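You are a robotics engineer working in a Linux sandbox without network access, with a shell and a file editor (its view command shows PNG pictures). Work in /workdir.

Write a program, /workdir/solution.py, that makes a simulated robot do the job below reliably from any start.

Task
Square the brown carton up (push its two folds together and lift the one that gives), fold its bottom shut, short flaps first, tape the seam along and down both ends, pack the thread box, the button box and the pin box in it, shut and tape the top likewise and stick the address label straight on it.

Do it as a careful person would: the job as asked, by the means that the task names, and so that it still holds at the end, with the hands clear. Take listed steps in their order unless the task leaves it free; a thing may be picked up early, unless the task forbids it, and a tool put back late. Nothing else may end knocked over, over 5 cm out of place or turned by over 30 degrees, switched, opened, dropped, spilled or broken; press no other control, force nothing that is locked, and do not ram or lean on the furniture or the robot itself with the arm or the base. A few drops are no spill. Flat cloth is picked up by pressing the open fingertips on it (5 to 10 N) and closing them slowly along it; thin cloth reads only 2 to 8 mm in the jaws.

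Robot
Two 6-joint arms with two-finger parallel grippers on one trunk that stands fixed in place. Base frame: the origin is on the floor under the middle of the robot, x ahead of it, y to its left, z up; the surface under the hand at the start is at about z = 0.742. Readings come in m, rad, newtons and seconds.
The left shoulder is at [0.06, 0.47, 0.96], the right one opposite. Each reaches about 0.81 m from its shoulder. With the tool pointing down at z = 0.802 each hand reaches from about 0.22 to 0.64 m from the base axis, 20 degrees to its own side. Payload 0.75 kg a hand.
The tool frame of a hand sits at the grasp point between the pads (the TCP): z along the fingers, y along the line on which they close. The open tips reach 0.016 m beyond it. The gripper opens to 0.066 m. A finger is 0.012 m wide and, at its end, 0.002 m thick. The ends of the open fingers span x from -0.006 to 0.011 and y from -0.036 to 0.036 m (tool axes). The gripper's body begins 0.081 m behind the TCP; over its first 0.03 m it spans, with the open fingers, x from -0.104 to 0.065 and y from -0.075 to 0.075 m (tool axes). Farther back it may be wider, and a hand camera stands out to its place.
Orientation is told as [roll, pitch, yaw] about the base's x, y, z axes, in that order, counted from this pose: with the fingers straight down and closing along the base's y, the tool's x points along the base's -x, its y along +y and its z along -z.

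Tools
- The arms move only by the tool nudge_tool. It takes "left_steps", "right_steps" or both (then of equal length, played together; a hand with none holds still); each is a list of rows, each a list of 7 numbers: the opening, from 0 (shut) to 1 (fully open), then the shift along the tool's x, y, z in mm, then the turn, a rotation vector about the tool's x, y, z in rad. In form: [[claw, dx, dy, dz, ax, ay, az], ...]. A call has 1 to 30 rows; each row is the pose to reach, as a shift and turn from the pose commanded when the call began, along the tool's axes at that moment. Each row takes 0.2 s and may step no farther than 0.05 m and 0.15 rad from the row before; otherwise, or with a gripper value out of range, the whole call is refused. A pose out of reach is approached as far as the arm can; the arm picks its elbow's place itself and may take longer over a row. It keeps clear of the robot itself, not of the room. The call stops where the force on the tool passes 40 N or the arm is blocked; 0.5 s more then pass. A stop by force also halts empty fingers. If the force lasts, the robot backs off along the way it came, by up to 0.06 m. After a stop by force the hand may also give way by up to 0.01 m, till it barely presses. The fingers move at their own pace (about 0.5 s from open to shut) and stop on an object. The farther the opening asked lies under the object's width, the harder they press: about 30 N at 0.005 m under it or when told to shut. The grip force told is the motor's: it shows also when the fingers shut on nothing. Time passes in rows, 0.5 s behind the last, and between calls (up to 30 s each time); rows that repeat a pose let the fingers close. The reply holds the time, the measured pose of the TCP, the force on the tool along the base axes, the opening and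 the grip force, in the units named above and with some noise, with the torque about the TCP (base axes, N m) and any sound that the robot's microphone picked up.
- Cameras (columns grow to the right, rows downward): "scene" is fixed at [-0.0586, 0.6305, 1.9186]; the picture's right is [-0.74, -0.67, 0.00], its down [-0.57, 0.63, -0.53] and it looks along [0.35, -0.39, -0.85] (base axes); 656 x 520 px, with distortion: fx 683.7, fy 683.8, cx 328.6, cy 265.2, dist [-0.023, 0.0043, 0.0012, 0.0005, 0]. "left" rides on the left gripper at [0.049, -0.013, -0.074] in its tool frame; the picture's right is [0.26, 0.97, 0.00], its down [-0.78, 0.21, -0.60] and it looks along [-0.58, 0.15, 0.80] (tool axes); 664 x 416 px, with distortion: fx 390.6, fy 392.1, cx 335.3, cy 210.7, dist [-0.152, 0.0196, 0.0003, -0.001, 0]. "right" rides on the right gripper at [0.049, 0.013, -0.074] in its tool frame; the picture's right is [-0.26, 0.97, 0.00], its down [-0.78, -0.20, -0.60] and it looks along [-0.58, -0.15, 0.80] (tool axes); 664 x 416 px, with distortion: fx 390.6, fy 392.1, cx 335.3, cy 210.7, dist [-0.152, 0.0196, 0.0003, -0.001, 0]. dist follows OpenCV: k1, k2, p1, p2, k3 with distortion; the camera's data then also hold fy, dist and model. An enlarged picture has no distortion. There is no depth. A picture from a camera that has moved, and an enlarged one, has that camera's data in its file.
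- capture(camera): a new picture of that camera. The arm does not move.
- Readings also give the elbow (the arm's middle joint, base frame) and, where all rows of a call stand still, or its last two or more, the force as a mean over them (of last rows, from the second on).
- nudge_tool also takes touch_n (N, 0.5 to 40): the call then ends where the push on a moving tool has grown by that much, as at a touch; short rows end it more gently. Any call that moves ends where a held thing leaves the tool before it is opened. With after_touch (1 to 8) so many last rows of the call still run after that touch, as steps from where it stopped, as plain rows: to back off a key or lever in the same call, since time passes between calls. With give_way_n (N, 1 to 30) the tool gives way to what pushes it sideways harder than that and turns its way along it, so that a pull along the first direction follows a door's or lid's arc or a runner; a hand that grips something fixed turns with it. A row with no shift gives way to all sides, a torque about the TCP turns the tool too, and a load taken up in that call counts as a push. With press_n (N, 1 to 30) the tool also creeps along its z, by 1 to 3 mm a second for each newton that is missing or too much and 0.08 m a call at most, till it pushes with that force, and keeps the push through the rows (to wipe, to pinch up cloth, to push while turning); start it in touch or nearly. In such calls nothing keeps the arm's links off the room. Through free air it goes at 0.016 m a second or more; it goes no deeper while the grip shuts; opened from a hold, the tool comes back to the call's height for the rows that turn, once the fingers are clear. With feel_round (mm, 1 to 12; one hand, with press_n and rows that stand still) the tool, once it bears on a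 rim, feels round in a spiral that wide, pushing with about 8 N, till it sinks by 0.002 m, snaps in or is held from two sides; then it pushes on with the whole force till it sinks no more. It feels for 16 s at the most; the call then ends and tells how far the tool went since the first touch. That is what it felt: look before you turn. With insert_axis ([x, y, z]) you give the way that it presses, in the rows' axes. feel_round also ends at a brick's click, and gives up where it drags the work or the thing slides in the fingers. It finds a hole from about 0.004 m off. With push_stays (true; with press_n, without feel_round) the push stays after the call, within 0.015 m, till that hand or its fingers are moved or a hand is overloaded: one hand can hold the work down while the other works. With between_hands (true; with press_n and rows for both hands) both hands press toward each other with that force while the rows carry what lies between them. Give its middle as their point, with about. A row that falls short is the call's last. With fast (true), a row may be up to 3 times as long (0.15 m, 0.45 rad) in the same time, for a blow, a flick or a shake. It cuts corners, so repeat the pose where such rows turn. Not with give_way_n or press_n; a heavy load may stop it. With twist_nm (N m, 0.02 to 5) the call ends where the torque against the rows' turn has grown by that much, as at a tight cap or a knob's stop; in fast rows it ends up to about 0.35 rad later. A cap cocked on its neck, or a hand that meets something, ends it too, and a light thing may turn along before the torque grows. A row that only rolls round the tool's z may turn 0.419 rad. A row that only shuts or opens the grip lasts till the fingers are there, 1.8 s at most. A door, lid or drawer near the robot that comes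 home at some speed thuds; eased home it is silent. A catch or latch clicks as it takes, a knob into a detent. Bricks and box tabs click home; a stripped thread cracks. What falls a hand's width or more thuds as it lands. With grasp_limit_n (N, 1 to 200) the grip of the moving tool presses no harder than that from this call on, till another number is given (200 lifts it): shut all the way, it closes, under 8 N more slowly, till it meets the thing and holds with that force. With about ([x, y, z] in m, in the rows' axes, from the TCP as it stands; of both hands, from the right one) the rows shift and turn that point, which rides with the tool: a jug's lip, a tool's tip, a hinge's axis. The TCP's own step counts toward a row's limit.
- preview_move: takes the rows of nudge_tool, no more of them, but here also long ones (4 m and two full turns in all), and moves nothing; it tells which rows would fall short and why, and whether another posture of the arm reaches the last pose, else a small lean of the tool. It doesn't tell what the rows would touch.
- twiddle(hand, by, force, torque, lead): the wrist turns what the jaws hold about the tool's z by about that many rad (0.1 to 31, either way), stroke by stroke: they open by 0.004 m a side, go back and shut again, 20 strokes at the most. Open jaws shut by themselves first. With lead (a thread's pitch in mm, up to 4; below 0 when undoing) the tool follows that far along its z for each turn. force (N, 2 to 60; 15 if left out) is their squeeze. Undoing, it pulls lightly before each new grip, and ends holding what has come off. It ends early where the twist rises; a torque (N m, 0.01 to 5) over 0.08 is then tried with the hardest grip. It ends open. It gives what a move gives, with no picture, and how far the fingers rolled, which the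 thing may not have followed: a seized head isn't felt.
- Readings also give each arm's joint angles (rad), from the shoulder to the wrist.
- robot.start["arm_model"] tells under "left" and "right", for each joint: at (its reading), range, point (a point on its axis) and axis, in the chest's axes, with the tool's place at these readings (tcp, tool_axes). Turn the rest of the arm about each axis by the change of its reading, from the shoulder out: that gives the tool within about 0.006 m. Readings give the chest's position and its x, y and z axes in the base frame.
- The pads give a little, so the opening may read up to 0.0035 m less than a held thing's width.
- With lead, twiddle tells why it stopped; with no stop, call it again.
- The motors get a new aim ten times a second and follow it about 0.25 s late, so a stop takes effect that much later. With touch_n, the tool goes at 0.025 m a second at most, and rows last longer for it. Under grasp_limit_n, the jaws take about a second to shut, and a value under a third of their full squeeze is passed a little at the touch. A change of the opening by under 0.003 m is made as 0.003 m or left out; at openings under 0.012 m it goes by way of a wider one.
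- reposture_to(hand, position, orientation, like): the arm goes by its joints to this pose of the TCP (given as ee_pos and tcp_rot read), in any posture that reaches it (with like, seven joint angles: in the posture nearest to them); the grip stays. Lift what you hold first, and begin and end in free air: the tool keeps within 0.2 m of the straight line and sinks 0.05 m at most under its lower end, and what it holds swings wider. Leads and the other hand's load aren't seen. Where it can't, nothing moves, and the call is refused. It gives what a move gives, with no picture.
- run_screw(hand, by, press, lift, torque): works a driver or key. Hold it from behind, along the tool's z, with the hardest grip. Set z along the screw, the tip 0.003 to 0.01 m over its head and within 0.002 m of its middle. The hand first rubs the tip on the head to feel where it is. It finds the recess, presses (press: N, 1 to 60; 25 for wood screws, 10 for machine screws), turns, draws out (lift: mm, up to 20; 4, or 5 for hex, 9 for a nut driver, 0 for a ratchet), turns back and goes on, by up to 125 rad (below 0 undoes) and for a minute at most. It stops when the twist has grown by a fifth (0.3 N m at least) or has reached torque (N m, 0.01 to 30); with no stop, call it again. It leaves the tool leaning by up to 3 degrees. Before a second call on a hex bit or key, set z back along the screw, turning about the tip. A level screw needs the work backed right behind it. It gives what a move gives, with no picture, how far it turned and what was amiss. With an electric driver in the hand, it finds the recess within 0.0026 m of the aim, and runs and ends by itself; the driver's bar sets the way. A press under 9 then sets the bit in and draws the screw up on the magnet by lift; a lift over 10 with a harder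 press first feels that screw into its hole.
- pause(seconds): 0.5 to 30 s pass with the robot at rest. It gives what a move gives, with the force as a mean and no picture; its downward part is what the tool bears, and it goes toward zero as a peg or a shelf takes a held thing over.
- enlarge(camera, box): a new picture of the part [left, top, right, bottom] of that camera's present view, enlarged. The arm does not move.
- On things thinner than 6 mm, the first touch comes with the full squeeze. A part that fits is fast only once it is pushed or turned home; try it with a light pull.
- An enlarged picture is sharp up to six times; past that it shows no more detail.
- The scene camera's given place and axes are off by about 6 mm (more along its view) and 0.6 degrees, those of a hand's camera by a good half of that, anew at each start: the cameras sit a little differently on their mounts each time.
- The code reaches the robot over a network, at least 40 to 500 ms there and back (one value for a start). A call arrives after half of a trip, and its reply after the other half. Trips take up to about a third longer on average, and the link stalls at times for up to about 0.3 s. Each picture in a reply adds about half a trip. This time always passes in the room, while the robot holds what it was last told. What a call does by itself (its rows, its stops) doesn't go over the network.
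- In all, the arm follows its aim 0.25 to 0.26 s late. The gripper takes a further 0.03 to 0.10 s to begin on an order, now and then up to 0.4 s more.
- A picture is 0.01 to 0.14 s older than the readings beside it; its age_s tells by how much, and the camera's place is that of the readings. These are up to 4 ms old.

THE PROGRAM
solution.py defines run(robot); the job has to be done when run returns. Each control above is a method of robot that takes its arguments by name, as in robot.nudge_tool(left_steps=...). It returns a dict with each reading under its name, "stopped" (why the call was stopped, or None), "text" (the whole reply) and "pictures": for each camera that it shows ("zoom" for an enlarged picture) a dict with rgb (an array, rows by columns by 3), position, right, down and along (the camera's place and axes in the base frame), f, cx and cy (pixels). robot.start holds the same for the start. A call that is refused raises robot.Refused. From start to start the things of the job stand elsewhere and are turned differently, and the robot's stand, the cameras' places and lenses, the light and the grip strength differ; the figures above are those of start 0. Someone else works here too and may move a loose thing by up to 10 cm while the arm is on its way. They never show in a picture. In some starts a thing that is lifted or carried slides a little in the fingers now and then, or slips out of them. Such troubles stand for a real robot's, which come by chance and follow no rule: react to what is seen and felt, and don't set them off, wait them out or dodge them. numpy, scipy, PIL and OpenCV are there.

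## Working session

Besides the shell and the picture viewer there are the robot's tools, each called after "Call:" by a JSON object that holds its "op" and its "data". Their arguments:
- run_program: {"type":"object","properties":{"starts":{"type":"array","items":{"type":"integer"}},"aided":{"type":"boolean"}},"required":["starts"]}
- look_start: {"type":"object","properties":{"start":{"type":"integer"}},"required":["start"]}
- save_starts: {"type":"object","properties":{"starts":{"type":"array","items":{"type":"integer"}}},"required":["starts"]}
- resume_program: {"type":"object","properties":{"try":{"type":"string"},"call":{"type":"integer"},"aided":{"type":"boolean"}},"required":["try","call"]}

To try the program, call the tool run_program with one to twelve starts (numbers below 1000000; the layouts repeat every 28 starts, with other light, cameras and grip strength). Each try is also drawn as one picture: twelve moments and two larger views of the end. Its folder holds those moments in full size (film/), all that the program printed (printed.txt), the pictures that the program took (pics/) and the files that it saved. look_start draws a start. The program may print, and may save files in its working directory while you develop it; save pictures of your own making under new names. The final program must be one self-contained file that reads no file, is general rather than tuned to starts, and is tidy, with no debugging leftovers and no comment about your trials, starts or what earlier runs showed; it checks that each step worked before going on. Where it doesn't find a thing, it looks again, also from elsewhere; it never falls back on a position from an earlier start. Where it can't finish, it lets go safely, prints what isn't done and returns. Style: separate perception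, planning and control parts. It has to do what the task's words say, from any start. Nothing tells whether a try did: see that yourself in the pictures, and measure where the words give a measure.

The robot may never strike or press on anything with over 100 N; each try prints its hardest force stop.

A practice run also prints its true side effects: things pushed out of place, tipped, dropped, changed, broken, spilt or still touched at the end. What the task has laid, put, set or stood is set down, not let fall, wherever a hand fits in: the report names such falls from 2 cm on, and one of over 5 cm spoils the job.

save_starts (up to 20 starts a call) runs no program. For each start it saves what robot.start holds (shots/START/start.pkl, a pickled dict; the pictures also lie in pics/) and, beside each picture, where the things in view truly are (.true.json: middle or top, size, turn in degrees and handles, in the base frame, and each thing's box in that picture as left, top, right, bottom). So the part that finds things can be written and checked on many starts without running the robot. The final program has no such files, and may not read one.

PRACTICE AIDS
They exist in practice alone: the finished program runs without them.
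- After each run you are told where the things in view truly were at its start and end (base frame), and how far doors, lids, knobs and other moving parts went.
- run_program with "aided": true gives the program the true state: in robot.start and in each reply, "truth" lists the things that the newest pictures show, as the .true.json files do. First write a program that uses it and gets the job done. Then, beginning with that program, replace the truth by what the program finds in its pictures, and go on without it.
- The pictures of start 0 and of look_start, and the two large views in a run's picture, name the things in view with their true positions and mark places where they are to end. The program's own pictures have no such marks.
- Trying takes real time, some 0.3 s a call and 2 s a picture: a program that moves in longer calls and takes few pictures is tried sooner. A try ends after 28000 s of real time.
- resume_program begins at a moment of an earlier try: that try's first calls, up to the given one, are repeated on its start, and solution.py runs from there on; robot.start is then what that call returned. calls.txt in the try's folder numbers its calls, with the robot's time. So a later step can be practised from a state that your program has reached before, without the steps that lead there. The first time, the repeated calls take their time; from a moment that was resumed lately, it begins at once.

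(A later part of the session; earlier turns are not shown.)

```bash
cd /workdir; cat src/10_geometry.py src/20_arm.py src/35_shapes.py
```

```text
"""Squares up a flat carton, shuts and tapes its bottom, packs it, shuts, tapes and labels it.

The file has five parts: geometry and the model of the arms, perception (pictures to the places
of things), planning (places to hand paths), control (hand paths to calls of the robot) and the
job itself, in which every step is looked at and repeated until it has worked.
Lengths are in metres, forces in newtons and angles in degrees, save joint angles and rotation
vectors, which are in radians.
"""
import itertools
from typing import NamedTuple

import cv2
import numpy as np
from scipy.optimize import least_squares
from scipy.spatial.transform import Rotation

# ======================================================================================
# Geometry
# ======================================================================================

X, Y, Z = np.eye(3)
ZERO = np.zeros(3)
LEVEL = np.eye(3)
HOME = (ZERO, LEVEL)
DOWN = np.diag([-1.0, 1.0, -1.0])


class Trouble(Exception):
    """A step did not go as it should."""


def vec(*parts):
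    return np.array(parts, float)


def norm(v):
    return np.linalg.norm(v, axis=-1)


def unit(v):
    return v / np.maximum(norm(v), 1e-12)[..., None]


def dot(a, b):
    return np.einsum("...i,...i->...", a, b)


def turned(R, v):
    return np.einsum("...ij,...j->...i", R, v)


def rot(vector):
    return cv2.Rodrigues(np.asarray(vector, float))[0]


def rotvec(R):
    return Rotation.from_matrix(R).as_rotvec()


def about(axis, angle):
    """Rotations by angles in radians about the coordinate axis with this index."""
    i, j = (axis + 1) % 3, (axis + 2) % 3
    R = np.zeros(np.shape(angle) + (3, 3))
    R[..., axis, axis] = 1
    R[..., i, i] = R[..., j, j] = np.cos(angle)
    R[..., j, i] = np.sin(angle)
    R[..., i, j] = -R[..., j, i]
    return R


def turn(axis, degrees):
    return rot(np.radians(degrees) * axis)


def heading(v):
    return np.degrees(np.arctan2(v[1], v[0]))


def slope(v):
    return np.degrees(np.arcsin(np.clip(v[2] / norm(v), -1, 1)))


def blend(a, b, degrees):
    """The direction that lies so many degrees from a toward b, which is square to a."""
    return np.cos(np.radians(degrees)) * a + np.sin(np.radians(degrees)) * b


def bearing(degrees):
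    return blend(X, Y, degrees)


def wrap(angle, period=360.0):
    return (angle + period / 2) % period - period / 2


def axes_from(z, y):
    z = unit(z)
    y = unit(y - z * (y @ z))
    return np.column_stack([np.cross(y, z), y, z])


def aimed(toward, tilt, roll=0.0):
    """Tool axes that lean from straight down by tilt, the tips toward a heading."""
    return turn(Z, toward) @ turn(Y, -tilt) @ DOWN @ turn(Z, roll)


def ramp(x, start, end):
    return np.clip((x - start) / (end - start), 0, 1)


class Block(NamedTuple):
    """An obstacle."""
    centre: np.ndarray
    half: np.ndarray
    axes: np.ndarray = LEVEL

    def distance(self, points):
        beyond = np.abs((points - self.centre) @ self.axes) - self.half
        return norm(np.maximum(beyond, 0)) + np.minimum(beyond.max(-1), 0)


class Goal(NamedTuple):
    """A pose of a hand with its opening and the force it is to exert; None keeps what is."""
    p: np.ndarray = None
    R: np.ndarray = None
    grip: float = None
    push: np.ndarray = None

    def by(self, shift=ZERO, **changes):
        return self._replace(p=self.p + shift, **changes)


def between(a, b, share):
    return b._replace(p=a.p + share * (b.p - a.p), R=a.R @ rot(share * rotvec(a.R.T @ b.R)))
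# ======================================================================================
# Model of the arms
# ======================================================================================

SIDES = LEFT, RIGHT = "left", "right"
OTHER = {LEFT: RIGHT, RIGHT: LEFT}
SHOULDER = {LEFT: vec(0.06, 0.47, 0.96), RIGHT: vec(0.06, -0.47, 0.96)}
UPPER_ARM, FOREARM, HAND_LENGTH, UPPER_ARM_BEND = 0.3058, 0.3, 0.2, 0.196
JOINT_LOW = vec(-1.9, -1.815, 0.1, -3.05, -1.83, -3.05)
JOINT_HIGH = vec(1.9, 1.2217, 3.1, 3.05, 2.199, 3.05)
JOINT_WEIGHT = vec(0.5, 0.5, 0.4, 0.2, 0.25, 0.12)
JOINT_STIFFNESS = vec(75, 330, 400, 75, 165, 25)
JOINT_FRICTION = vec(0.003, 0.0037, 0.0037, 0.004, 0.004, 0.004)
JOINT_DRAG = vec(0.15, 0.5, 0.4, 0.1, 0.15, 0.1)
NEUTRAL = vec(0, 0, 1.5, 0, 1, 0)
TIP = 0.016
JAW = 0.066
CAMERA_PLACE = {LEFT: vec(0.049, -0.013, -0.074), RIGHT: vec(0.049, 0.013, -0.074)}
CAMERA_AXES = {LEFT: axes_from(vec(-0.58, 0.15, 0.8), vec(-0.78, 0.21, -0.6)),
               RIGHT: axes_from(vec(-0.58, -0.15, 0.8), vec(-0.78, -0.2, -0.6))}


class Chain:
    """Where the links of an arm are at joint angles q, of shape (..., 6)."""

    def __init__(self, side, q):
        self.side = side
        self.base = about(2, q[..., 0])
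        self.fore = self.base @ about(1, q[..., 1] + q[..., 2])
        self.rolled = self.fore @ about(2, q[..., 3])
        self.R = self.rolled @ about(1, q[..., 4]) @ about(2, q[..., 5])
        upper = self.base @ about(1, q[..., 1] + UPPER_ARM_BEND)
        self.elbow = SHOULDER[side] + UPPER_ARM * upper[..., 2]
        self.wrist = self.elbow + FOREARM * self.fore[..., 2]
        self.p = self.wrist + HAND_LENGTH * self.R[..., 2]
        self.shoulder = np.broadcast_to(SHOULDER[side], self.p.shape)

    def torques(self, point, force):
        """Joint torques that a force at a point of the hand amounts to."""
        axes = (self.base[..., 2], self.base[..., 1], self.base[..., 1], self.fore[..., 2],
                self.rolled[..., 1], self.R[..., 2])
        pivots = (self.shoulder, self.shoulder, self.elbow, self.wrist, self.wrist, self.wrist)
        return np.stack([dot(a, np.cross(point - o, force)) for a, o in zip(axes, pivots)], -1)

    def weight_torques(self, load, load_centre):
        masses = ((0.79, self.shoulder + 0.69 * (self.elbow - self.shoulder), 2),
                  (0.73, self.elbow + 0.62 * (self.wrist - self.elbow), 4),
                  (0.705, self.wrist + self.R @ vec(-0.008, 0, 0.1), 6),
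                  (load, self.p + self.R @ load_centre, 6))
        return sum(self.torques(centre, -9.81 * mass * Z) * (np.arange(6) < joints)
                   for mass, centre, joints in masses)

    def balls(self, grip, cargo=None):
        """Centres and radii of balls that cover the hand, what it carries and the forearm."""
        hand = hand_balls(self.side, grip)
        if cargo is not None:
            hand = np.vstack([hand, cargo])
        along = np.linspace(0, 0.85, 7)[:, None]
        forearm = self.elbow[..., None, :] + along * (self.wrist - self.elbow)[..., None, :]
        centres = self.p[..., None, :] + hand[:, :3] @ np.swapaxes(self.R, -1, -2)
        return np.concatenate([centres, forearm], -2), np.r_[hand[:, 3], np.full(7, 0.036)]

    def silhouette(self, grip):
        """Balls that cover the whole arm, for telling where it may show in a picture."""
        centres, radii = self.balls(grip)
        along = np.linspace(0, 1, 6)[:, None]
        foot = (self.shoulder - 0.08 * Z)[..., None, :]
        upper = foot + along * (self.elbow[..., None, :] - foot)
        return np.concatenate([centres, upper], -2), np.r_[radii, np.linspace(0.1, 0.055, 6)]


def hand_balls(side, grip):
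    finger = ((0.003, 0.001, 0.011, 0.006), (0.002, 0.003, -0.002, 0.01),
              (0.002, 0.005, -0.018, 0.014), (0.001, 0.008, -0.038, 0.02),
              (0.0, 0.008, -0.06, 0.024))
    return np.array(
        [(x, sign * (JAW / 2 * grip + y), z, r) for sign in (-1, 1) for x, y, z, r in finger]
        + [(x, y, -0.093, 0.019) for x in (-0.016, 0.017) for y in np.linspace(-0.062, 0.062, 5)]
        + [(0.05, CAMERA_PLACE[side][1], -0.082, 0.019), (-0.096, 0, -0.116, 0.031),
           (-0.056, 0, -0.11, 0.025)]
        + [(0, 0, z, 0.042) for z in (-0.135, -0.168, -0.2)])


def posture(side, p, R):
    """Joint angles for tool poses, with the wrist bent forward; NaN where out of reach."""
    wrist = p - HAND_LENGTH * R[..., 2] - SHOULDER[side]
    azimuth = np.arctan2(wrist[..., 1], wrist[..., 0])
    out, up, span = norm(wrist[..., :2]), wrist[..., 2], norm(wrist)
    cosine = (UPPER_ARM ** 2 + span ** 2 - FOREARM ** 2) / (2 * UPPER_ARM * span)
    upper = np.arctan2(out, up) - np.arccos(np.where(np.abs(cosine) < 1, cosine, np.nan))
    fore = np.arctan2(out - UPPER_ARM * np.sin(upper), up - UPPER_ARM * np.cos(upper))
    M = np.swapaxes(about(2, azimuth) @ about(1, fore), -1, -2) @ R
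    elbow = (fore - upper) % (2 * np.pi)
    return np.stack([azimuth, upper - UPPER_ARM_BEND, elbow + UPPER_ARM_BEND,
                     np.arctan2(M[..., 1, 2], M[..., 0, 2]),
                     np.arccos(np.clip(M[..., 2, 2], -1, 1)),
                     np.arctan2(M[..., 2, 1], -M[..., 2, 0])], -1)


def nearest_form(q, near):
    """Of the joint angles that give the same tool pose as q, those nearest to near."""
    flipped = q * vec(1, 1, 1, 1, -1, 1) + vec(0, 0, 0, np.pi, 0, np.pi)
    a, b = wrap(q - near, 2 * np.pi), wrap(flipped - near, 2 * np.pi)
    return near + np.where((np.abs(b).sum(-1) < np.abs(a).sum(-1))[..., None], b, a)


def joint_path(side, p, R, start=None):
    """Unbroken joint angles for the poses along the last leading axis of p and R."""
    q = posture(side, p, R)
    previous = q[..., 0, :] if start is None else start
    for i in range(q.shape[-2]):
        previous = q[..., i, :] = nearest_form(q[..., i, :], previous)
    return q


def joint_room(q):
    """Distance in radians from the nearest joint limit; negative where out of reach."""
    return np.nan_to_num(np.minimum(q - JOINT_LOW, JOINT_HIGH - q).min(-1), nan=-1.0)


def joint_distance(a, b):
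    return norm((a - b) * JOINT_WEIGHT)


def tips_at(point, R, grip=None, push=None):
    return Goal(point - TIP * R[:, 2], R, grip, push)


def within_reach(side, point, R, offset=TIP * Z, reach=0.583):
    """Leans R about the tool point at offset, which lies at point, until the arm reaches."""
    for _ in range(60):
        back = -R @ (offset + HAND_LENGTH * Z)
        wrist = point + back - SHOULDER[side]
        if norm(wrist) <= reach:
            break
        R = rot(0.015 * unit(np.cross(wrist, back))) @ R
    return R
# ======================================================================================
# Perception: the things of the job
# ======================================================================================

TABLE_Z, MAT_Z = 0.74, 0.742
MAT_HALF = vec(0.145, 0.19)
MAT_SHAPE = Shape([slab(*np.outer(MAT_HALF, (-1, 1)), (-0.0005, 0), "green")], 0.006)
POSTER_SHAPE = Shape([slab((0, 0.305), (-0.215, 0.215), (-0.003, 0), "white")], 0.01)

LENGTH, WIDTH, HEIGHT, FLAP, CARD = 0.2, 0.14, 0.096, 0.0712, 0.0034
SHORT_FLAP_DROP = 0.004
FRONT, FAR_END, BACK, NEAR_END = range(4)
UPPER, LOWER = 1, 5
SHORT_FLAPS, LONG_FLAPS = (UPPER + FAR_END, UPPER + NEAR_END), (UPPER + FRONT, UPPER + BACK)


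def carton_links(joints):
    """Frames of the walls, upper and lower flaps: x along the wall, z out of the carton."""
    side = WIDTH * blend(X, Y, joints[0])
    corners = np.array([ZERO, LENGTH * X, LENGTH * X + side, side]) - LENGTH / 2 * X
    along = unit(np.roll(corners, -1, 0) - corners)
    out = np.cross(along, Z)
    walls = np.stack([along, np.tile(Z, (4, 1)), out], -1)
    middles = (corners + np.roll(corners, -1, 0)) / 2 + CARD / 2 * out
    hinges = (HEIGHT / 2 - SHORT_FLAP_DROP * vec(0, 1, 0, 1))[:, None] * Z
    upper = walls @ about(0, -np.radians(joints[UPPER:UPPER + 4]))
    lower = walls @ about(2, np.pi) @ about(0, -np.radians(joints[LOWER:LOWER + 4]))
    return np.vstack([walls, upper, lower]), np.vstack([middles, middles + hinges,
                                                        middles - hinges])


def carton_shape():
    card = (-CARD / 2, CARD / 2)
    long_wall = slab((-LENGTH / 2, LENGTH / 2), (-HEIGHT / 2, HEIGHT / 2), card, "card")
    low = HEIGHT / 2 - SHORT_FLAP_DROP
    short_wall = slab((-WIDTH / 2, WIDTH / 2), (-low, low), card, "card")
    long_flap = slab((-LENGTH / 2, LENGTH / 2), (0, FLAP), card, "card")
    short_flap = slab((0.004 - WIDTH / 2, WIDTH / 2 - 0.004), (0, FLAP), card, "card")
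    return Shape([long_wall, short_wall] * 2 + [long_flap, short_flap] * 4, 0.01, carton_links)


CARTON_SHAPE = carton_shape()


class Carton(Thing):
    """The carton. Its frame lies on the inside of the front wall: u along it, v into the carton
    and w toward the upper flaps. Its joints are the angle between the walls, then how far each
    upper and each lower flap is folded in."""

    @property
    def u(self):
        return self.R[:, 0]

    @property
    def v(self):
        return self.R[:, 1]

    @property
    def corner_angle(self):
        return self.joints[0]

    @property
    def centre(self):
        return self.p + WIDTH / 2 * blend(self.u, self.v, self.corner_angle)

    @property
    def top(self):
        return self.centre + HEIGHT / 2 * self.R[:, 2]

    def with_joints(self, first, *angles):
        joints = self.joints.copy()
        joints[first:first + len(angles)] = angles
        return self.at(joints=joints)


def lying_carton(x, y, yaw, corner_angle=2.0):
    R = turn(Z, yaw) @ turn(X, 90)
    return Carton(CARTON_SHAPE, vec(x, y, MAT_Z + CARD), R, [corner_angle] + [0] * 8)


def standing_carton(centre, yaw, upper=(0, 0, 0, 0), lower_shut=False):
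    R = turn(Z, yaw)
    height = MAT_Z + HEIGHT / 2 + (CARD / 2 if lower_shut else FLAP)
    p = vec(centre[0], centre[1], height) - WIDTH / 2 * R[:, 1]
    return Carton(CARTON_SHAPE, p, R, [90, *upper] + [90 * lower_shut] * 4)


def box_shape(length, width, height, colour):
    return Shape([slab((-length / 2, length / 2), (-width / 2, width / 2),
                       (-height / 2, height / 2), colour)], 0.005)


BOX_SIZES = {"thread box": vec(0.105, 0.052, 0.034), "button box": vec(0.082, 0.048, 0.032),
             "pin box": vec(0.072, 0.044, 0.026)}
BOX_SHAPES = {name: box_shape(*size, colour)
              for (name, size), colour in zip(BOX_SIZES.items(), ("green", "purple", "red"))}

# The gun's frame: origin in the middle of the roll, x toward the roller, z along the roll's axis.
ROLLER, ROLLER_RADIUS = vec(0.104, -0.058, 0), 0.0125
HANDLE_WIDTH, GUN_MASS = 0.02, 0.45
GUN_Z = TABLE_Z + 0.029
GUN_SHAPE = Shape([
    disc(vec(0, 0), 0.055, (-0.024, 0.024), "tape"),
    disc(vec(0, 0), 0.037, (0.024, 0.025), "blue"),
    slab((-0.191, -0.06), (-0.0355, -0.0145), (-0.0155, 0.0155), "blue"),
    disc(ROLLER[:2], ROLLER_RADIUS, (-0.024, 0.024), "tape", 12),
    Solid(np.array([(0.0485, 0.023), (0.0925, -0.064), (0.0935, -0.0635), (0.0495, 0.0235)]),
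          -0.024, 0.024, "tape"),
    Solid(np.array([(0.0945, -0.0335), (0.112, -0.05), (0.113, -0.049), (0.0955, -0.0325)]),
          -0.024, 0.024, "tape"),
    Solid(np.array([(-0.075, -0.04), (0.1, -0.066), (0.115, -0.055), (0.1, -0.03), (0, 0.015),
                    (-0.075, 0.015)]), -0.029, -0.027, ""),
], 0.006)

# The label's frame: x from the end that is free on the feeder to the other end.
LABEL_LENGTH, LABEL_WIDTH, LABEL_Z = 0.1, 0.062, TABLE_Z + 0.0755
LABEL_SOLID = slab((-LABEL_LENGTH / 2, LABEL_LENGTH / 2), (-LABEL_WIDTH / 2, LABEL_WIDTH / 2),
                   (-0.0003, 0), "white")
FEEDER_SOLID = slab((-0.016, 0.091), (-0.059, 0.059), (TABLE_Z - LABEL_Z, -0.0005), "dark")
LABEL_SHAPE = Shape([LABEL_SOLID], 0.004)
FEEDER_SHAPE = Shape([FEEDER_SOLID, LABEL_SOLID], 0.005)
BARE_FEEDER_SHAPE = Shape([FEEDER_SOLID], 0.005)


class Kind(NamedTuple):
    """A thing that lies loose on the table, and how well its outline must agree with pictures."""
    model: Thing
    radius: float
    period: int
    least: float


CARTON, GUN, FEEDER, LABEL = "carton", "tape gun", "label feeder", "label"
KINDS = {CARTON: Kind(lying_carton(0, 0, 0), 0.22, 360, 0.55),
         GUN: Kind(Thing(GUN_SHAPE, GUN_Z * Z, LEVEL), 0.17, 360, 0.42),
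         FEEDER: Kind(Thing(FEEDER_SHAPE, LABEL_Z * Z, LEVEL), 0.11, 360, 0.42),
         **{name: Kind(Thing(BOX_SHAPES[name], (TABLE_Z + size[2] / 2) * Z, LEVEL), 0.07, 180, 0.55)
            for name, size in BOX_SIZES.items()}}


def on_table(thing):
    return np.r_[0.02, 0.02, 0, 0, 0, 10, np.zeros(len(thing.joints))]


def in_hand(hand_pose, slides, swings):
    """How far a held thing may have slid along and swung about each of the tool's axes."""
    p, R = hand_pose

    def spread(thing):
        return ([np.r_[slide * axis, ZERO] for slide, axis in zip(slides, R.T)]
                + [swing * np.r_[np.radians(np.cross(axis, thing.p - p)), axis]
                   for swing, axis in zip(swings, R.T)])
    return spread


def best_fit(trials, views, others=(), spread=on_table):
    """Refines each trial; gives the best and its agreement with the views."""
    fits = [refine(trial, views, spread(trial), others) for trial in trials]
    best = max(fits, key=lambda fit: score(fit, views, 0.002, others))
    return best, agreement(best, views, others)


def find(kind, views, region, others=()):
    """A thing's best place in a region of the table, and its agreement with the views."""
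    trials = sightings(kind.model, views, region, np.arange(0, kind.period, 10), others)
    return best_fit(trials, views, others)


def box_extent(name, box):
    """Length, width and height of a box as it lies."""
    length, width, height = BOX_SIZES[name]
    return vec(length, width, height) if abs(box.R[2, 2]) > 0.7 else vec(length, height, width)


def on_its_side(name):
    model = KINDS[name].model.at((TABLE_Z + BOX_SIZES[name][1] / 2) * Z, turn(X, 90))
    return KINDS[name]._replace(model=model)


def share_in_carton(carton, name, views):
    """How much of a box's top the views show inside the open carton, at the most."""
    size, colour = BOX_SIZES[name], BOX_SHAPES[name].colours[0]
    along, across = np.meshgrid(np.arange(-0.095, 0.096, 0.005), np.arange(-0.065, 0.066, 0.005))
    points = carton.centre + np.stack([along, across, np.full_like(along, -0.012)], -1) @ carton.R.T
    return max(view.read(view.colour(colour), view.project(points)).sum()
               for view in views) * 0.005 ** 2 / (size[0] * size[1])


def tape_marks(carton, views):
    """By how much the middle is warmer in colour than the sides: up the near end, along the seam
    and down the far end. NaN where no view shows it."""
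    end = LENGTH / 2 + CARD
    stations = ([(-end, z, -X) for z in (-0.024, -0.012)]
                + [(x, CARD / 2, Z) for x in np.linspace(-0.085, 0.085, 6)]
                + [(end, z, X) for z in (-0.012, -0.024)])
    marks = np.full(len(stations), np.nan)
    for view, (index, (x, z, out)) in itertools.product(views, enumerate(stations)):
        points = carton.top + np.array([(x, y, z) for y in (-0.05, -0.04, -0.009, 0.009, 0.04, 0.05)]) @ carton.R.T
        pixels = view.project(points[None])
        if unit(view.position - points[2]) @ carton.R @ out > 0.25 and view.clear(pixels).all():
            warmth = view.read(view.warmth, pixels)[0]
            marks[index] = np.fmax(marks[index], warmth[2:4].min() - np.median(warmth[[0, 1, 4, 5]]))
    return marks


def slit_darkness(carton, views):
    """How much darker the views are where the slits between the flat carton's flaps should be."""
    across = WIDTH - LENGTH / 2 - 0.002 + np.linspace(-0.012, 0.012, 13)
    points = np.array([[carton.point(vec(s, 0.006, sign * w)) for s in across]
                       for sign in (-1, 1) for w in np.linspace(0.06, 0.11, 6)])
    total = 0.0
    for view in views:
        pixels = view.project(points)
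        light = view.read(view.light, pixels)[view.clear(pixels).all(1)]
        total += np.clip(light[:, [0, -1]].min(1) - light[:, 3:-3].min(1), 0, 0.4).sum()
    return total


def right_way_round(carton, views):
    """The flat carton looks the same when turned by half a turn, save for its slits."""
    other = carton.at(carton.p + WIDTH * carton.u, turn(Z, 180) @ carton.R)
    return max((carton, other), key=lambda trial: slit_darkness(trial, views))


def fit_carton(carton, views, others, loose=()):
    """Fits the carton's place, and its joints; those named in loose may be at any angle."""
    spread = np.r_[0.01, 0.01, 0, 0, 0, 5, 4, [5] * 4, [0] * 4]
    carton = refine(carton, views, spread, others, (0.02, 0.012, 0.008))
    for joint in loose:
        angles = np.arange(5, 130, 8) if joint == 0 else np.arange(-14, 91 if joint % 2 else 107, 8)
        carton = sweep(carton, views, 6 + joint, angles - carton.joints[joint], 0.004, others)
    return refine(carton, views, spread, others, (0.008, 0.005, 0.003, 0.002))


def track_carton(guesses, views, others, loose=()):
    """The carton as the views show it, and its agreement; the first view is the scene's."""
    fits = [fit_carton(guesses[0], views, others, loose)]
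    if agreement(fits[0], views, others) < 0.5:
        fits += [fit_carton(trial, views, others, loose) for guess in guesses
                 for trial in silhouette_matches(guess, guess.centre, views[0], "card", range(-50, 51, 10), 0.13)]
    best = max(fits, key=lambda fit: score(fit, views, 0.003, others))
    return best, agreement(best, views, others)


def fit_held_gun(gun, hand_pose, views, others):
    """The gun as it hangs in the fingers, about whose closing line it may have swung."""
    p, R = hand_pose
    trials = [gun.carried((p, LEVEL), (p, turn(R[:, 1], swing))) for swing in (0, -8, 8, -18, 18)]
    return best_fit(trials, views, others, in_hand(hand_pose, (0.004, 0.001, 0.004), (0.7, 4, 0.7)))


def fit_held_label(label, hand_pose, views, others):
    """The label as it lies between the pads, were it not to droop; and its agreement."""
    tips = (hand_pose[0] + TIP * hand_pose[1][:, 2], hand_pose[1])
    across, normal = label.R[:, 1], label.R[:, 2]
    trials = [label.carried((tips[0], LEVEL), (tips[0], turn(across, droop) @ turn(normal, skew)))
              for droop in (0, 10, 22) for skew in (0, -10, 10)]
    seen, fit = best_fit(trials, views, others, in_hand(tips, (0.004, 0.001, 0.004), (6, 6, 1)))
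    flat = rot(np.cross(seen.R[:, 2], normal))
    return seen.carried((tips[0], LEVEL), (tips[0], flat)), fit


def find_poster(mat, view):
    """The poster that leans behind the mat, or None."""
    trials = [Thing(POSTER_SHAPE, mat.p + vec(x, y, 0), turn(Z, yaw) @ turn(Y, -60))
              for x in np.arange(0.16, 0.42, 0.02) for y in np.arange(-0.175, 0.18, 0.035)
              for yaw in range(-12, 13, 6)]
    trials.sort(key=lambda trial: -score(trial, [view], 0.012))
    fits = [refine(trial, [view], (0.02, 0.02, 0, 0, 0, 5), reaches=(0.03, 0.02, 0.012, 0.006))
            for trial in trials[:4]]
    best = max(fits, key=lambda fit: score(fit, [view], 0.005))
    return best if evidence(best, [view], 0.006).sum() > 25 else None
```

```bash
cd /workdir; cat src/50_planning.py src/55_paths.py
```

```text
# ======================================================================================
# Planning: free ways and places to look from
# ======================================================================================

TABLE = Block(vec(0.7, 0, TABLE_Z - 0.2), vec(0.5, 1.2, 0.2))
STAND = Block(vec(-0.022, 0, 0.633), vec(0.2, 0.7, 0.2))
CLUTTER = Block(vec(0.7, 0, TABLE_Z), vec(0.5, 0.7, 0.08))


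def backdrop(x):
    """Where the leaning poster may be as long as it is only known to stand beyond x."""
    axes = turn(Y, 28)
    return Block(vec(x, 0.1, TABLE_Z) + axes @ vec(0.2, 0, 0.15), vec(0.2, 0.33, 0.17), axes)


def poster_block(poster):
    return Block(poster.point(vec(0.145, 0, -0.045)), vec(0.175, 0.235, 0.055), poster.R)


class Obstacles:
    """Blocks, and the balls of the other arm."""

    def __init__(self, blocks, balls=None):
        self.centres, self.halves, self.axes = (np.array(column) for column in zip(*blocks))
        self.balls = balls

    def gap(self, centres, radii):
        """The least distance from each set of balls, of shape (..., balls, 3)."""
        local = centres @ np.hstack(self.axes) - np.einsum("bi,bij->bj", self.centres,
                                                           self.axes).ravel()
        beyond = np.abs(local.reshape(*centres.shape[:-1], -1, 3)) - self.halves
        outside = np.maximum(beyond, 0)
        gaps = (np.sqrt(dot(outside, outside)) + np.minimum(beyond.max(-1), 0)).min(-1)
        gap = (gaps - radii).min(-1)
        if self.balls is not None:
            gap = np.minimum(gap, gap_between((centres, radii), self.balls))
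        return np.nan_to_num(gap, nan=-1.0)


def gap_between(a, b):
    squares = (dot(a[0], a[0])[..., None] + dot(b[0], b[0])[..., None, :]
               - 2 * a[0] @ np.swapaxes(b[0], -1, -2))
    return (np.sqrt(np.maximum(squares, 0)) - a[1][:, None] - b[1]).min((-1, -2))


def blocked_share(eyes, targets, balls):
    """The share of the targets that the balls hide from each eye."""
    rays = targets - eyes[..., None, :]
    centres = balls[0] - eyes[..., None, :]
    along = unit(rays) @ np.swapaxes(centres, -1, -2)
    aside = dot(centres, centres)[..., None, :] - along ** 2
    return ((aside < balls[1] ** 2) & (along > 0) & (along < norm(rays)[..., None])).any(-1).mean(-1)


def around(point, radius):
    return point + radius * np.array([ZERO, X, -X, Y, -Y, 0.6 * Z, 0.5 * (X + Y), 0.5 * (X - Y),
                                      -0.5 * (X + Y), 0.5 * (Y - X)])


def plan_route(hand, goal, obstacles, room=0.025):
    """Goals that take the hand from where it is to the goal, round the obstacles."""
    side, start = hand.side, hand.aimed_q
    end = posture(side, goal.p, goal.R)
    if joint_room(end) < 0:
        raise Trouble(f"the {side} hand cannot reach {goal.p.round(3)}")
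    grip = hand.aim.grip if goal.grip is None else goal.grip

    def gaps(q):
        return obstacles.gap(*Chain(side, q).balls(max(grip, hand.aim.grip), hand.cargo))

    at_start, at_end = gaps(np.array([start, end])) - 0.002

    def free(a, b):
        q = np.linspace(a, b, int(joint_distance(a, b) / 0.012) + 2)
        need = np.minimum(at_start + 0.15 * joint_distance(q, start),
                          at_end + 0.15 * joint_distance(q, end))
        if hand.upright is not None and (Chain(side, q).R @ hand.upright)[:, 2].min() < -0.25:
            return False
        return (gaps(q) >= np.minimum(need, room)).all()

    corners = [start, end] if free(start, end) else search_way(start, end, free)
    if corners is None:
        raise Trouble(f"the {side} hand finds no free way to {goal.p.round(3)}")
    q = np.vstack([np.linspace(a, b, int(max(joint_distance(a, b) / 0.03,
                                             np.abs(a - b).max() / 0.12)) + 2)[1:]
                   for a, b in zip(corners, corners[1:])])
    chain = Chain(side, q)
    return [Goal(p, R, grip, ZERO) for p, R in zip(chain.p, chain.R)]


def search_way(start, end, free):
    """Grows a tree from either end until they meet, then cuts the corners of the way."""
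    random = np.random.default_rng(0)
    low, high = JOINT_LOW + 0.08, JOINT_HIGH - 0.06
    low[2], low[4] = 0.3, 0.2
    trees = [[[start]], [[end]]]
    for attempt in range(2500):
        mine, theirs = trees[attempt % 2], trees[1 - attempt % 2]
        q = start + (end - start) * random.random()
        q = np.clip(q + random.normal(size=6) * (0.06 + attempt / 4000) / JOINT_WEIGHT, low, high)
        branch = mine[joint_distance(np.array([b[-1] for b in mine]), q).argmin()]
        q = branch[-1] + (q - branch[-1]) * min(1, 0.12 / joint_distance(q, branch[-1]))
        if not free(branch[-1], q):
            continue
        mine.append(branch + [q])
        facing = theirs[joint_distance(np.array([b[-1] for b in theirs]), q).argmin()]
        if free(q, facing[-1]):
            way = (mine[-1] + facing[::-1])[::-1 if attempt % 2 else 1]
            break
    else:
        return None
    for attempt in range(40):
        i, j = np.sort(random.integers(0, len(way) - 1, 2))
        a = way[i] + (way[i + 1] - way[i]) * random.random() * (attempt % 2)
        b = way[j + 1] + (way[j] - way[j + 1]) * random.random() * (attempt % 2)
        if i < j and free(a, b):
            way = way[:i + 1] + [a, b] * (attempt % 2) + way[j + 1:]
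    return way


def easy(q):
    """Whether postures are well within the joints' limits and away from a straight wrist."""
    return (joint_room(q) > 0.12) & (q[..., 2] > 0.4) & (q[..., 4] > 0.3)


def camera_postures(hand, targets, directions, distances, obstacles, random):
    """Free postures in which the hand's camera sees a target over the fingertips."""
    x = unit(np.cross(directions, random.normal(size=directions.shape)))
    camera = np.stack([x, np.cross(directions, x), directions], -1) @ turn(X, -5)
    R = camera @ CAMERA_AXES[hand.side].T
    eyes = targets - distances[:, None] * directions
    q = posture(hand.side, eyes - R @ CAMERA_PLACE[hand.side], R)
    usable = np.flatnonzero(easy(q))
    usable = usable[obstacles.gap(*Chain(hand.side, q[usable]).balls(1.0, hand.cargo)) > 0.03]
    if not len(usable):
        raise Trouble(f"the {hand.side} camera has no place to look from")
    return q[usable], eyes[usable], usable


def posture_goal(side, q, grip=None):
    chain = Chain(side, q)
    return Goal(chain.p, chain.R, grip)


def plan_look(hand, targets, direction, distance, obstacles, scene_eye):
    """A goal from which the hand's camera sees the targets, roughly along a direction."""
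    random = np.random.default_rng(0)
    directions = unit(unit(direction) + random.normal(size=(1500, 3)) * 0.3)
    factors = random.uniform(0.8, 1.4, len(directions))
    q, eyes, used = camera_postures(hand, targets.mean(0), directions, distance * factors,
                                    obstacles, random)
    cost = (joint_distance(q, hand.aimed_q) + 1.2 * norm(directions[used] - unit(direction))
            + 0.7 * np.abs(factors[used] - 1) + blocked_share(eyes, targets, obstacles.balls)
            + 0.6 * blocked_share(scene_eye, targets, Chain(hand.side, q).silhouette(1.0)))
    return posture_goal(hand.side, q[cost.argmin()], 1.0 if hand.cargo is None else None)


def plan_rest(hand, targets, obstacles, scene_eye):
    """A goal to the side of the work from which the arm hides little of the targets."""
    sign = 1 if hand.side == LEFT else -1
    poses = [(SHOULDER[hand.side] + out * bearing(sign * angle) + up * Z, aimed(sign * angle, tilt))
             for angle in (0, 15, 30, 45, 60) for out, up, tilt in ((0.24, 0.04, 10), (0.33, 0.1, 30))]
    q = posture(hand.side, *map(np.array, zip(*poses)))
    chain = Chain(hand.side, q)
    cost = (blocked_share(scene_eye, targets, chain.silhouette(1.0)) + 0.02 * np.abs(q[:, 0])
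            + 9 * ~easy(q) + 9 * (obstacles.gap(*chain.balls(1.0, hand.cargo)) < 0.03))
    return posture_goal(hand.side, q[cost.argmin()])


def plan_calibration(hand, mat, obstacles, count, seed):
    """Goals from which the camera sees the mat in postures that tell the arm's errors apart."""
    random = np.random.default_rng(seed)
    directions = unit(random.normal(size=(1200, 3)) * vec(0.45, 0.45, 0) - Z)
    targets = mat.p + random.normal(size=directions.shape) * vec(0.02, 0.03, 0)
    q = camera_postures(hand, targets, directions, random.uniform(0.27, 0.4, len(targets)),
                        obstacles, random)[0]
    chain = Chain(hand.side, q)
    levers = np.stack([chain.torques(mat.p, force) for force in LEVEL], 1)
    turns = np.stack([chain.torques(mat.p + a, b) - chain.torques(mat.p, b)
                      for a, b in ((X, Y), (Y, Z), (Z, X))], 1)
    mount = np.concatenate([chain.R, np.zeros_like(chain.R)], 1)
    shift = np.broadcast_to(np.eye(6)[:, [0, 1, 3]], mount.shape)
    slopes = np.concatenate([np.concatenate([levers, 0.2 * turns], 1), 0.2 * mount, shift], 2)
    gains = np.swapaxes(slopes, 1, 2) @ slopes
    known, chosen = 1e-3 * np.eye(12), []
    for _ in range(count):
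        merit = np.linalg.slogdet(known + gains)[1]
        merit[chosen] = -np.inf
        chosen.append(merit.argmax())
        known = known + gains[chosen[-1]]
    goals, here = [], hand.aimed_q
    while chosen:
        here = q[chosen.pop(joint_distance(q[chosen], here).argmin())]
        goals.append(posture_goal(hand.side, here, 1.0))
    return goals
# ======================================================================================
# Planning: the paths of the hands for each step, and the places to work at
# ======================================================================================

def strain(paths, obstacles, cargo=None):
    """0 for paths that are easy and clear when played together, 1 or more if they are not safe."""
    margins, balls = [], []
    for side, path in paths.items():
        q = joint_path(side, np.array([goal.p for goal in path]),
                       np.array([goal.R for goal in path]))
        if np.isnan(q).any():
            return 20.0
        balls.append(Chain(side, q).balls(max(goal.grip for goal in path), cargo))
        margins += [joint_room(q).min() / 0.15, (q[:, 2].min() - 0.4) / 0.25,
                    (np.abs(q[:, 4]).min() - 0.08) / 0.22, obstacles.gap(*balls[-1]).min() / 0.02]
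    if len(balls) == 2:
        margins.append((gap_between(*balls).min() + 0.004) / 0.015)
    return min(20.0, (np.maximum(1 - np.array(margins), 0) ** 2).sum())


def both(pairs):
    """Turns a list of goals for both hands into a path for each hand."""
    return {side: [pair[side] for pair in pairs] for side in SIDES}


def easiest(side, paths, obstacles, cargo=None):
    """The least strained of the paths, which come in order of preference, and its strain."""
    best, least = None, np.inf
    for rank, path in enumerate(paths):
        if 0.02 * rank >= least:
            break
        cost = strain({side: path}, obstacles, cargo) + 0.02 * rank
        if cost < least:
            best, least = path, cost
    return best, least


def footprint(thing, height=0.01):
    """Small balls along the outline of a thing's solids on the table."""
    points = thing.edge_points(slice(None, None, 3))
    points = points[points[:, 2] < TABLE_Z + 0.08]
    return np.c_[points[:, :2], np.full(len(points), TABLE_Z + height)], np.zeros(len(points))


def glide(a, b, share):
    """The thing a on its way to the place of b, turning about its middle."""
    middle = a.R.T @ (a.edge_points(slice(None)).mean(0) - a.p)
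    R = rot(share * rotvec(b.R @ a.R.T)) @ a.R
    return a.at(a.point(middle) + share * (b.point(middle) - a.point(middle)) - R @ middle, R)


# ---- sliding, squaring and standing up the carton ----

CLOSING_PLACE, PACKING_PLACE = vec(0.41, -0.04, -30), vec(0.41, 0.05, -105)
TIP_RISES = ((0.0015, 0.006), (0.0025, 0.007), (0.0005, 0.005))
PRISING = ((5, 0), (9, 0.003), (12, 0.007), (14, 0.012), (14, 0.02), (13, 0.03))
OPENING = ((16, 0, 12, 24), (30, 0, 10, 28), (40, 0, 8, 32), (55, 0, 6, 38), (70, 0, 5, 40))
OVERFOLDING = ((85, 12, 4, 40), (100, 25, 4, 40), (115, 40, 4, 40), (128, 53, 4, 40),
               (138, 63, 4, 40))
LAYING_BACK = ((125, 50, 3, 40), (112, 30, 2, 42), (102, 15, 1, 46), (96, 4, 0, 48), (90, 0, 0, 46))


def at_folds(carton, corner, lift, squeeze, tilt, out=0.0):
    """Both hands' shut tips at the folds, as the carton opens and rolls up by the angle lift."""
    u = carton.u
    pivot = carton.p + LENGTH / 2 * u
    arms = {LEFT: LENGTH * blend(-u, Z, lift) - (0.003 + out) * u - CARD * Z,
            RIGHT: WIDTH * blend(u, Z, corner - lift) + (0.003 + out) * u - 0.002 * Z}
    push = squeeze * unit(arms[RIGHT] - arms[LEFT])
    turns = {LEFT: aimed(heading(u), max(tilt, 40), -90), RIGHT: aimed(heading(-u), tilt, 90)}
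    return {side: tips_at(pivot + arms[side], turns[side], 0.0, sign * push)
            for side, sign in zip(SIDES, (1, -1))}


def beside_fold(side, carton, mat):
    """Where a hand's tips stand on the mat or the table, well off its edge; and the height there."""
    for out in (0.007, 0.019):
        goal = at_folds(carton, 2, 0, 0, 24, out)[side]
        tips = goal.p + TIP * goal.R[:, 2]
        beyond = (np.abs((tips - mat.p) @ mat.R)[:2] - MAT_HALF).max()
        if abs(beyond) > 0.006:
            break
    ground = MAT_Z if beyond < 0 else TABLE_Z
    return goal.by((ground - tips[2]) * Z), ground


def standing_up_paths(carton, target):
    """Ways to take the lying carton by its upper wall, with a level hand, and stand it up."""
    roof = carton.p + WIDTH * blend(carton.u, carton.v, carton.corner_angle) + CARD / 2 * Z
    R = target.R @ carton.R.T
    for (swing, spot), roll in itertools.product(
            ((0, -0.04), (15, -0.04), (15, 0), (30, 0), (30, 0.04), (40, 0.04)), (1, -1)):
        inward = blend(-carton.R[:, 2], carton.u, swing)
        grasp = tips_at(roof + spot * carton.u + 0.033 * carton.R[:, 2],
                        axes_from(inward, roll * Z), 0.5, ZERO)
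        lifted = grasp.by(0.07 * Z, grip=0.0)
        end = Goal(target.centre + R @ (grasp.p - carton.centre), R @ grasp.R, 0.0, ZERO)
        yield [grasp.by(-0.11 * inward), grasp, lifted,
               between(lifted, end.by(0.025 * Z), 0.5).by(0.03 * Z), end.by(0.025 * Z),
               end.by(0.003 * Z)]


def squaring_paths(carton):
    stages = [(2, 0, 0, 24, 0.012), OPENING[1], OPENING[4], OVERFOLDING[-1], LAYING_BACK[-2]]
    return both([at_folds(carton, *stage) for stage in stages])


def flat_place_cost(carton, fixed, mat):
    cost = strain(squaring_paths(carton), fixed)
    cost += ramp(fixed.gap(*footprint(carton)), 0.025, 0) ** 2
    if cost < 3:
        standing = standing_carton(CLOSING_PLACE[:2], CLOSING_PLACE[2])
        cost += easiest(LEFT, standing_up_paths(carton.with_joints(0, 88), standing), fixed)[1]
    folds = np.abs(carton.p + np.outer((-0.11, 0.25), carton.u) - mat.p)
    lever = max(abs((carton.p - SHOULDER[side]) @ carton.R[:, 2]) for side in SIDES)
    return (cost + 8 * np.maximum(folds[:, 0] - 0.1, 0).sum() + np.maximum(folds[:, 1] - 0.19, 0).sum()
            + 10 * max(lever - 0.5, 0))


def plan_flat_place(carton, fixed, mat):
    """A place for the flat carton, not far from where it lies, at which it can be squared up."""
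    trials = [lying_carton(x, y, yaw) for x in np.arange(0.36, 0.57, 0.02)
              for y in np.arange(0.04, 0.27, 0.02) for yaw in range(-110, -59, 10)]

    def effort(trial):
        return (0.5 * norm(trial.p - carton.p) + 0.1 * norm(rotvec(trial.R @ carton.R.T))
                + 0.3 * np.abs(trial.u[0]))

    best, least = None, np.inf
    for trial in sorted(trials, key=effort):
        if effort(trial) >= least:
            break
        cost = effort(trial) + flat_place_cost(trial, fixed, mat)
        if cost < least and min(fixed.gap(*footprint(glide(carton, trial, share)))
                                for share in (0.25, 0.5, 0.75)) > 0.004:
            best, least = trial, cost
    if best is None:
        raise Trouble("there is no room to square the carton up")
    return best


def plan_slide(carton, target, obstacles, press):
    """Paths on which both hands press on the flat carton and slide it all or part of the way."""
    spots = [vec(s, 0.008, w) for s in np.linspace(-0.07, 0.21, 8) for w in (0, -0.04, 0.04, -0.085, 0.085)]
    pairs = sorted(itertools.permutations(range(len(spots)), 2),
                   key=lambda pair: -min(norm(spots[pair[0]] - spots[pair[1]]), 0.25)
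                   + abs(spots[pair[0]][2]) + abs(spots[pair[1]][2]))
    for part in (1, 0.6, 0.4, 0.25):
        stages = [glide(carton, target, part * share) for share in np.linspace(0, 1, 5)]
        paths = {}
        for side, (index, spot) in itertools.product(SIDES, enumerate(spots)):
            points = [stage.point(spot) for stage in stages]
            path = [tips_at(point, aimed(heading(point - SHOULDER[side]), 22), 0.0, -press * Z)
                    for point in points]
            if strain({side: path}, obstacles) < 0.3:
                paths[side, index] = path
        for left, right in pairs:
            if (LEFT, left) in paths and (RIGHT, right) in paths and norm(spots[left] - spots[right]) > 0.17:
                pair = {LEFT: paths[LEFT, left], RIGHT: paths[RIGHT, right]}
                if strain(pair, obstacles) < 0.6:
                    return pair
    raise Trouble("the hands cannot get at the flat carton")


def room_needed(carton, target):
    """Balls that cover where the flat carton slides and where the left hand works on it."""
    path = squaring_paths(target)[LEFT]
    q = joint_path(LEFT, np.array([goal.p for goal in path]), np.array([goal.R for goal in path]))
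    centres, radii = Chain(LEFT, q).balls(0.0)
    swept = [footprint(glide(carton, target, share)) for share in np.linspace(0, 1, 9)]
    return (np.vstack([*centres] + [balls[0] for balls in swept]),
            np.concatenate([radii] * len(q) + [balls[1] for balls in swept]))


# ---- the boxes ----

def box_balls(name):
    length, width, height = BOX_SIZES[name]
    return np.array([(x, 0, 0, np.hypot(width, height) / 2)
                     for x in np.linspace(-1, 1, 3) * (length - width) / 2])


def box_grasps(box, size, along, tilts):
    """Paths down to a box from either end, to take it so far along from its middle."""
    for tilt, sign in itertools.product(tilts, (1, -1)):
        ahead = sign * box.R[:, 0]
        point = box.p + along * ahead + (size[2] / 2 - 0.016) * Z
        goal = tips_at(point, within_reach(LEFT, point + 0.06 * Z, aimed(heading(ahead), tilt), reach=0.595), 1.0, ZERO)
        yield [goal.by(0.06 * Z), goal]


def plan_parking(box, hand, keep_clear, obstacles, mat):
    """A path on which the hand sets the box that it holds down out of the way."""
    trials = [box.at(vec(x, y, box.p[2]), turn(Z, angle) @ box.R)
              for x in np.arange(mat.p[0] - 0.09, 0.62, 0.025)
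              for y in np.arange(0.28, mat.p[1] + 0.54, 0.025) for angle in range(-60, 61, 30)]
    trials.sort(key=lambda trial: norm(trial.p - box.p) + 0.1 * np.abs(trial.R[1, 0]))
    for room in (0.04, 0.02):
        for trial in trials:
            if min(Obstacles(trial.blocks()).gap(*keep_clear) + 0.015, obstacles.gap(*footprint(trial))) > room:
                R = trial.R @ hand.held.R.T
                goal = Goal(trial.p - R @ hand.held.p, R, 1.0, ZERO)
                if strain({LEFT: [goal.by(0.05 * Z), goal]}, obstacles) < 0.2:
                    return goal._replace(grip=None)
    raise Trouble("there is no room to set a box aside")
```

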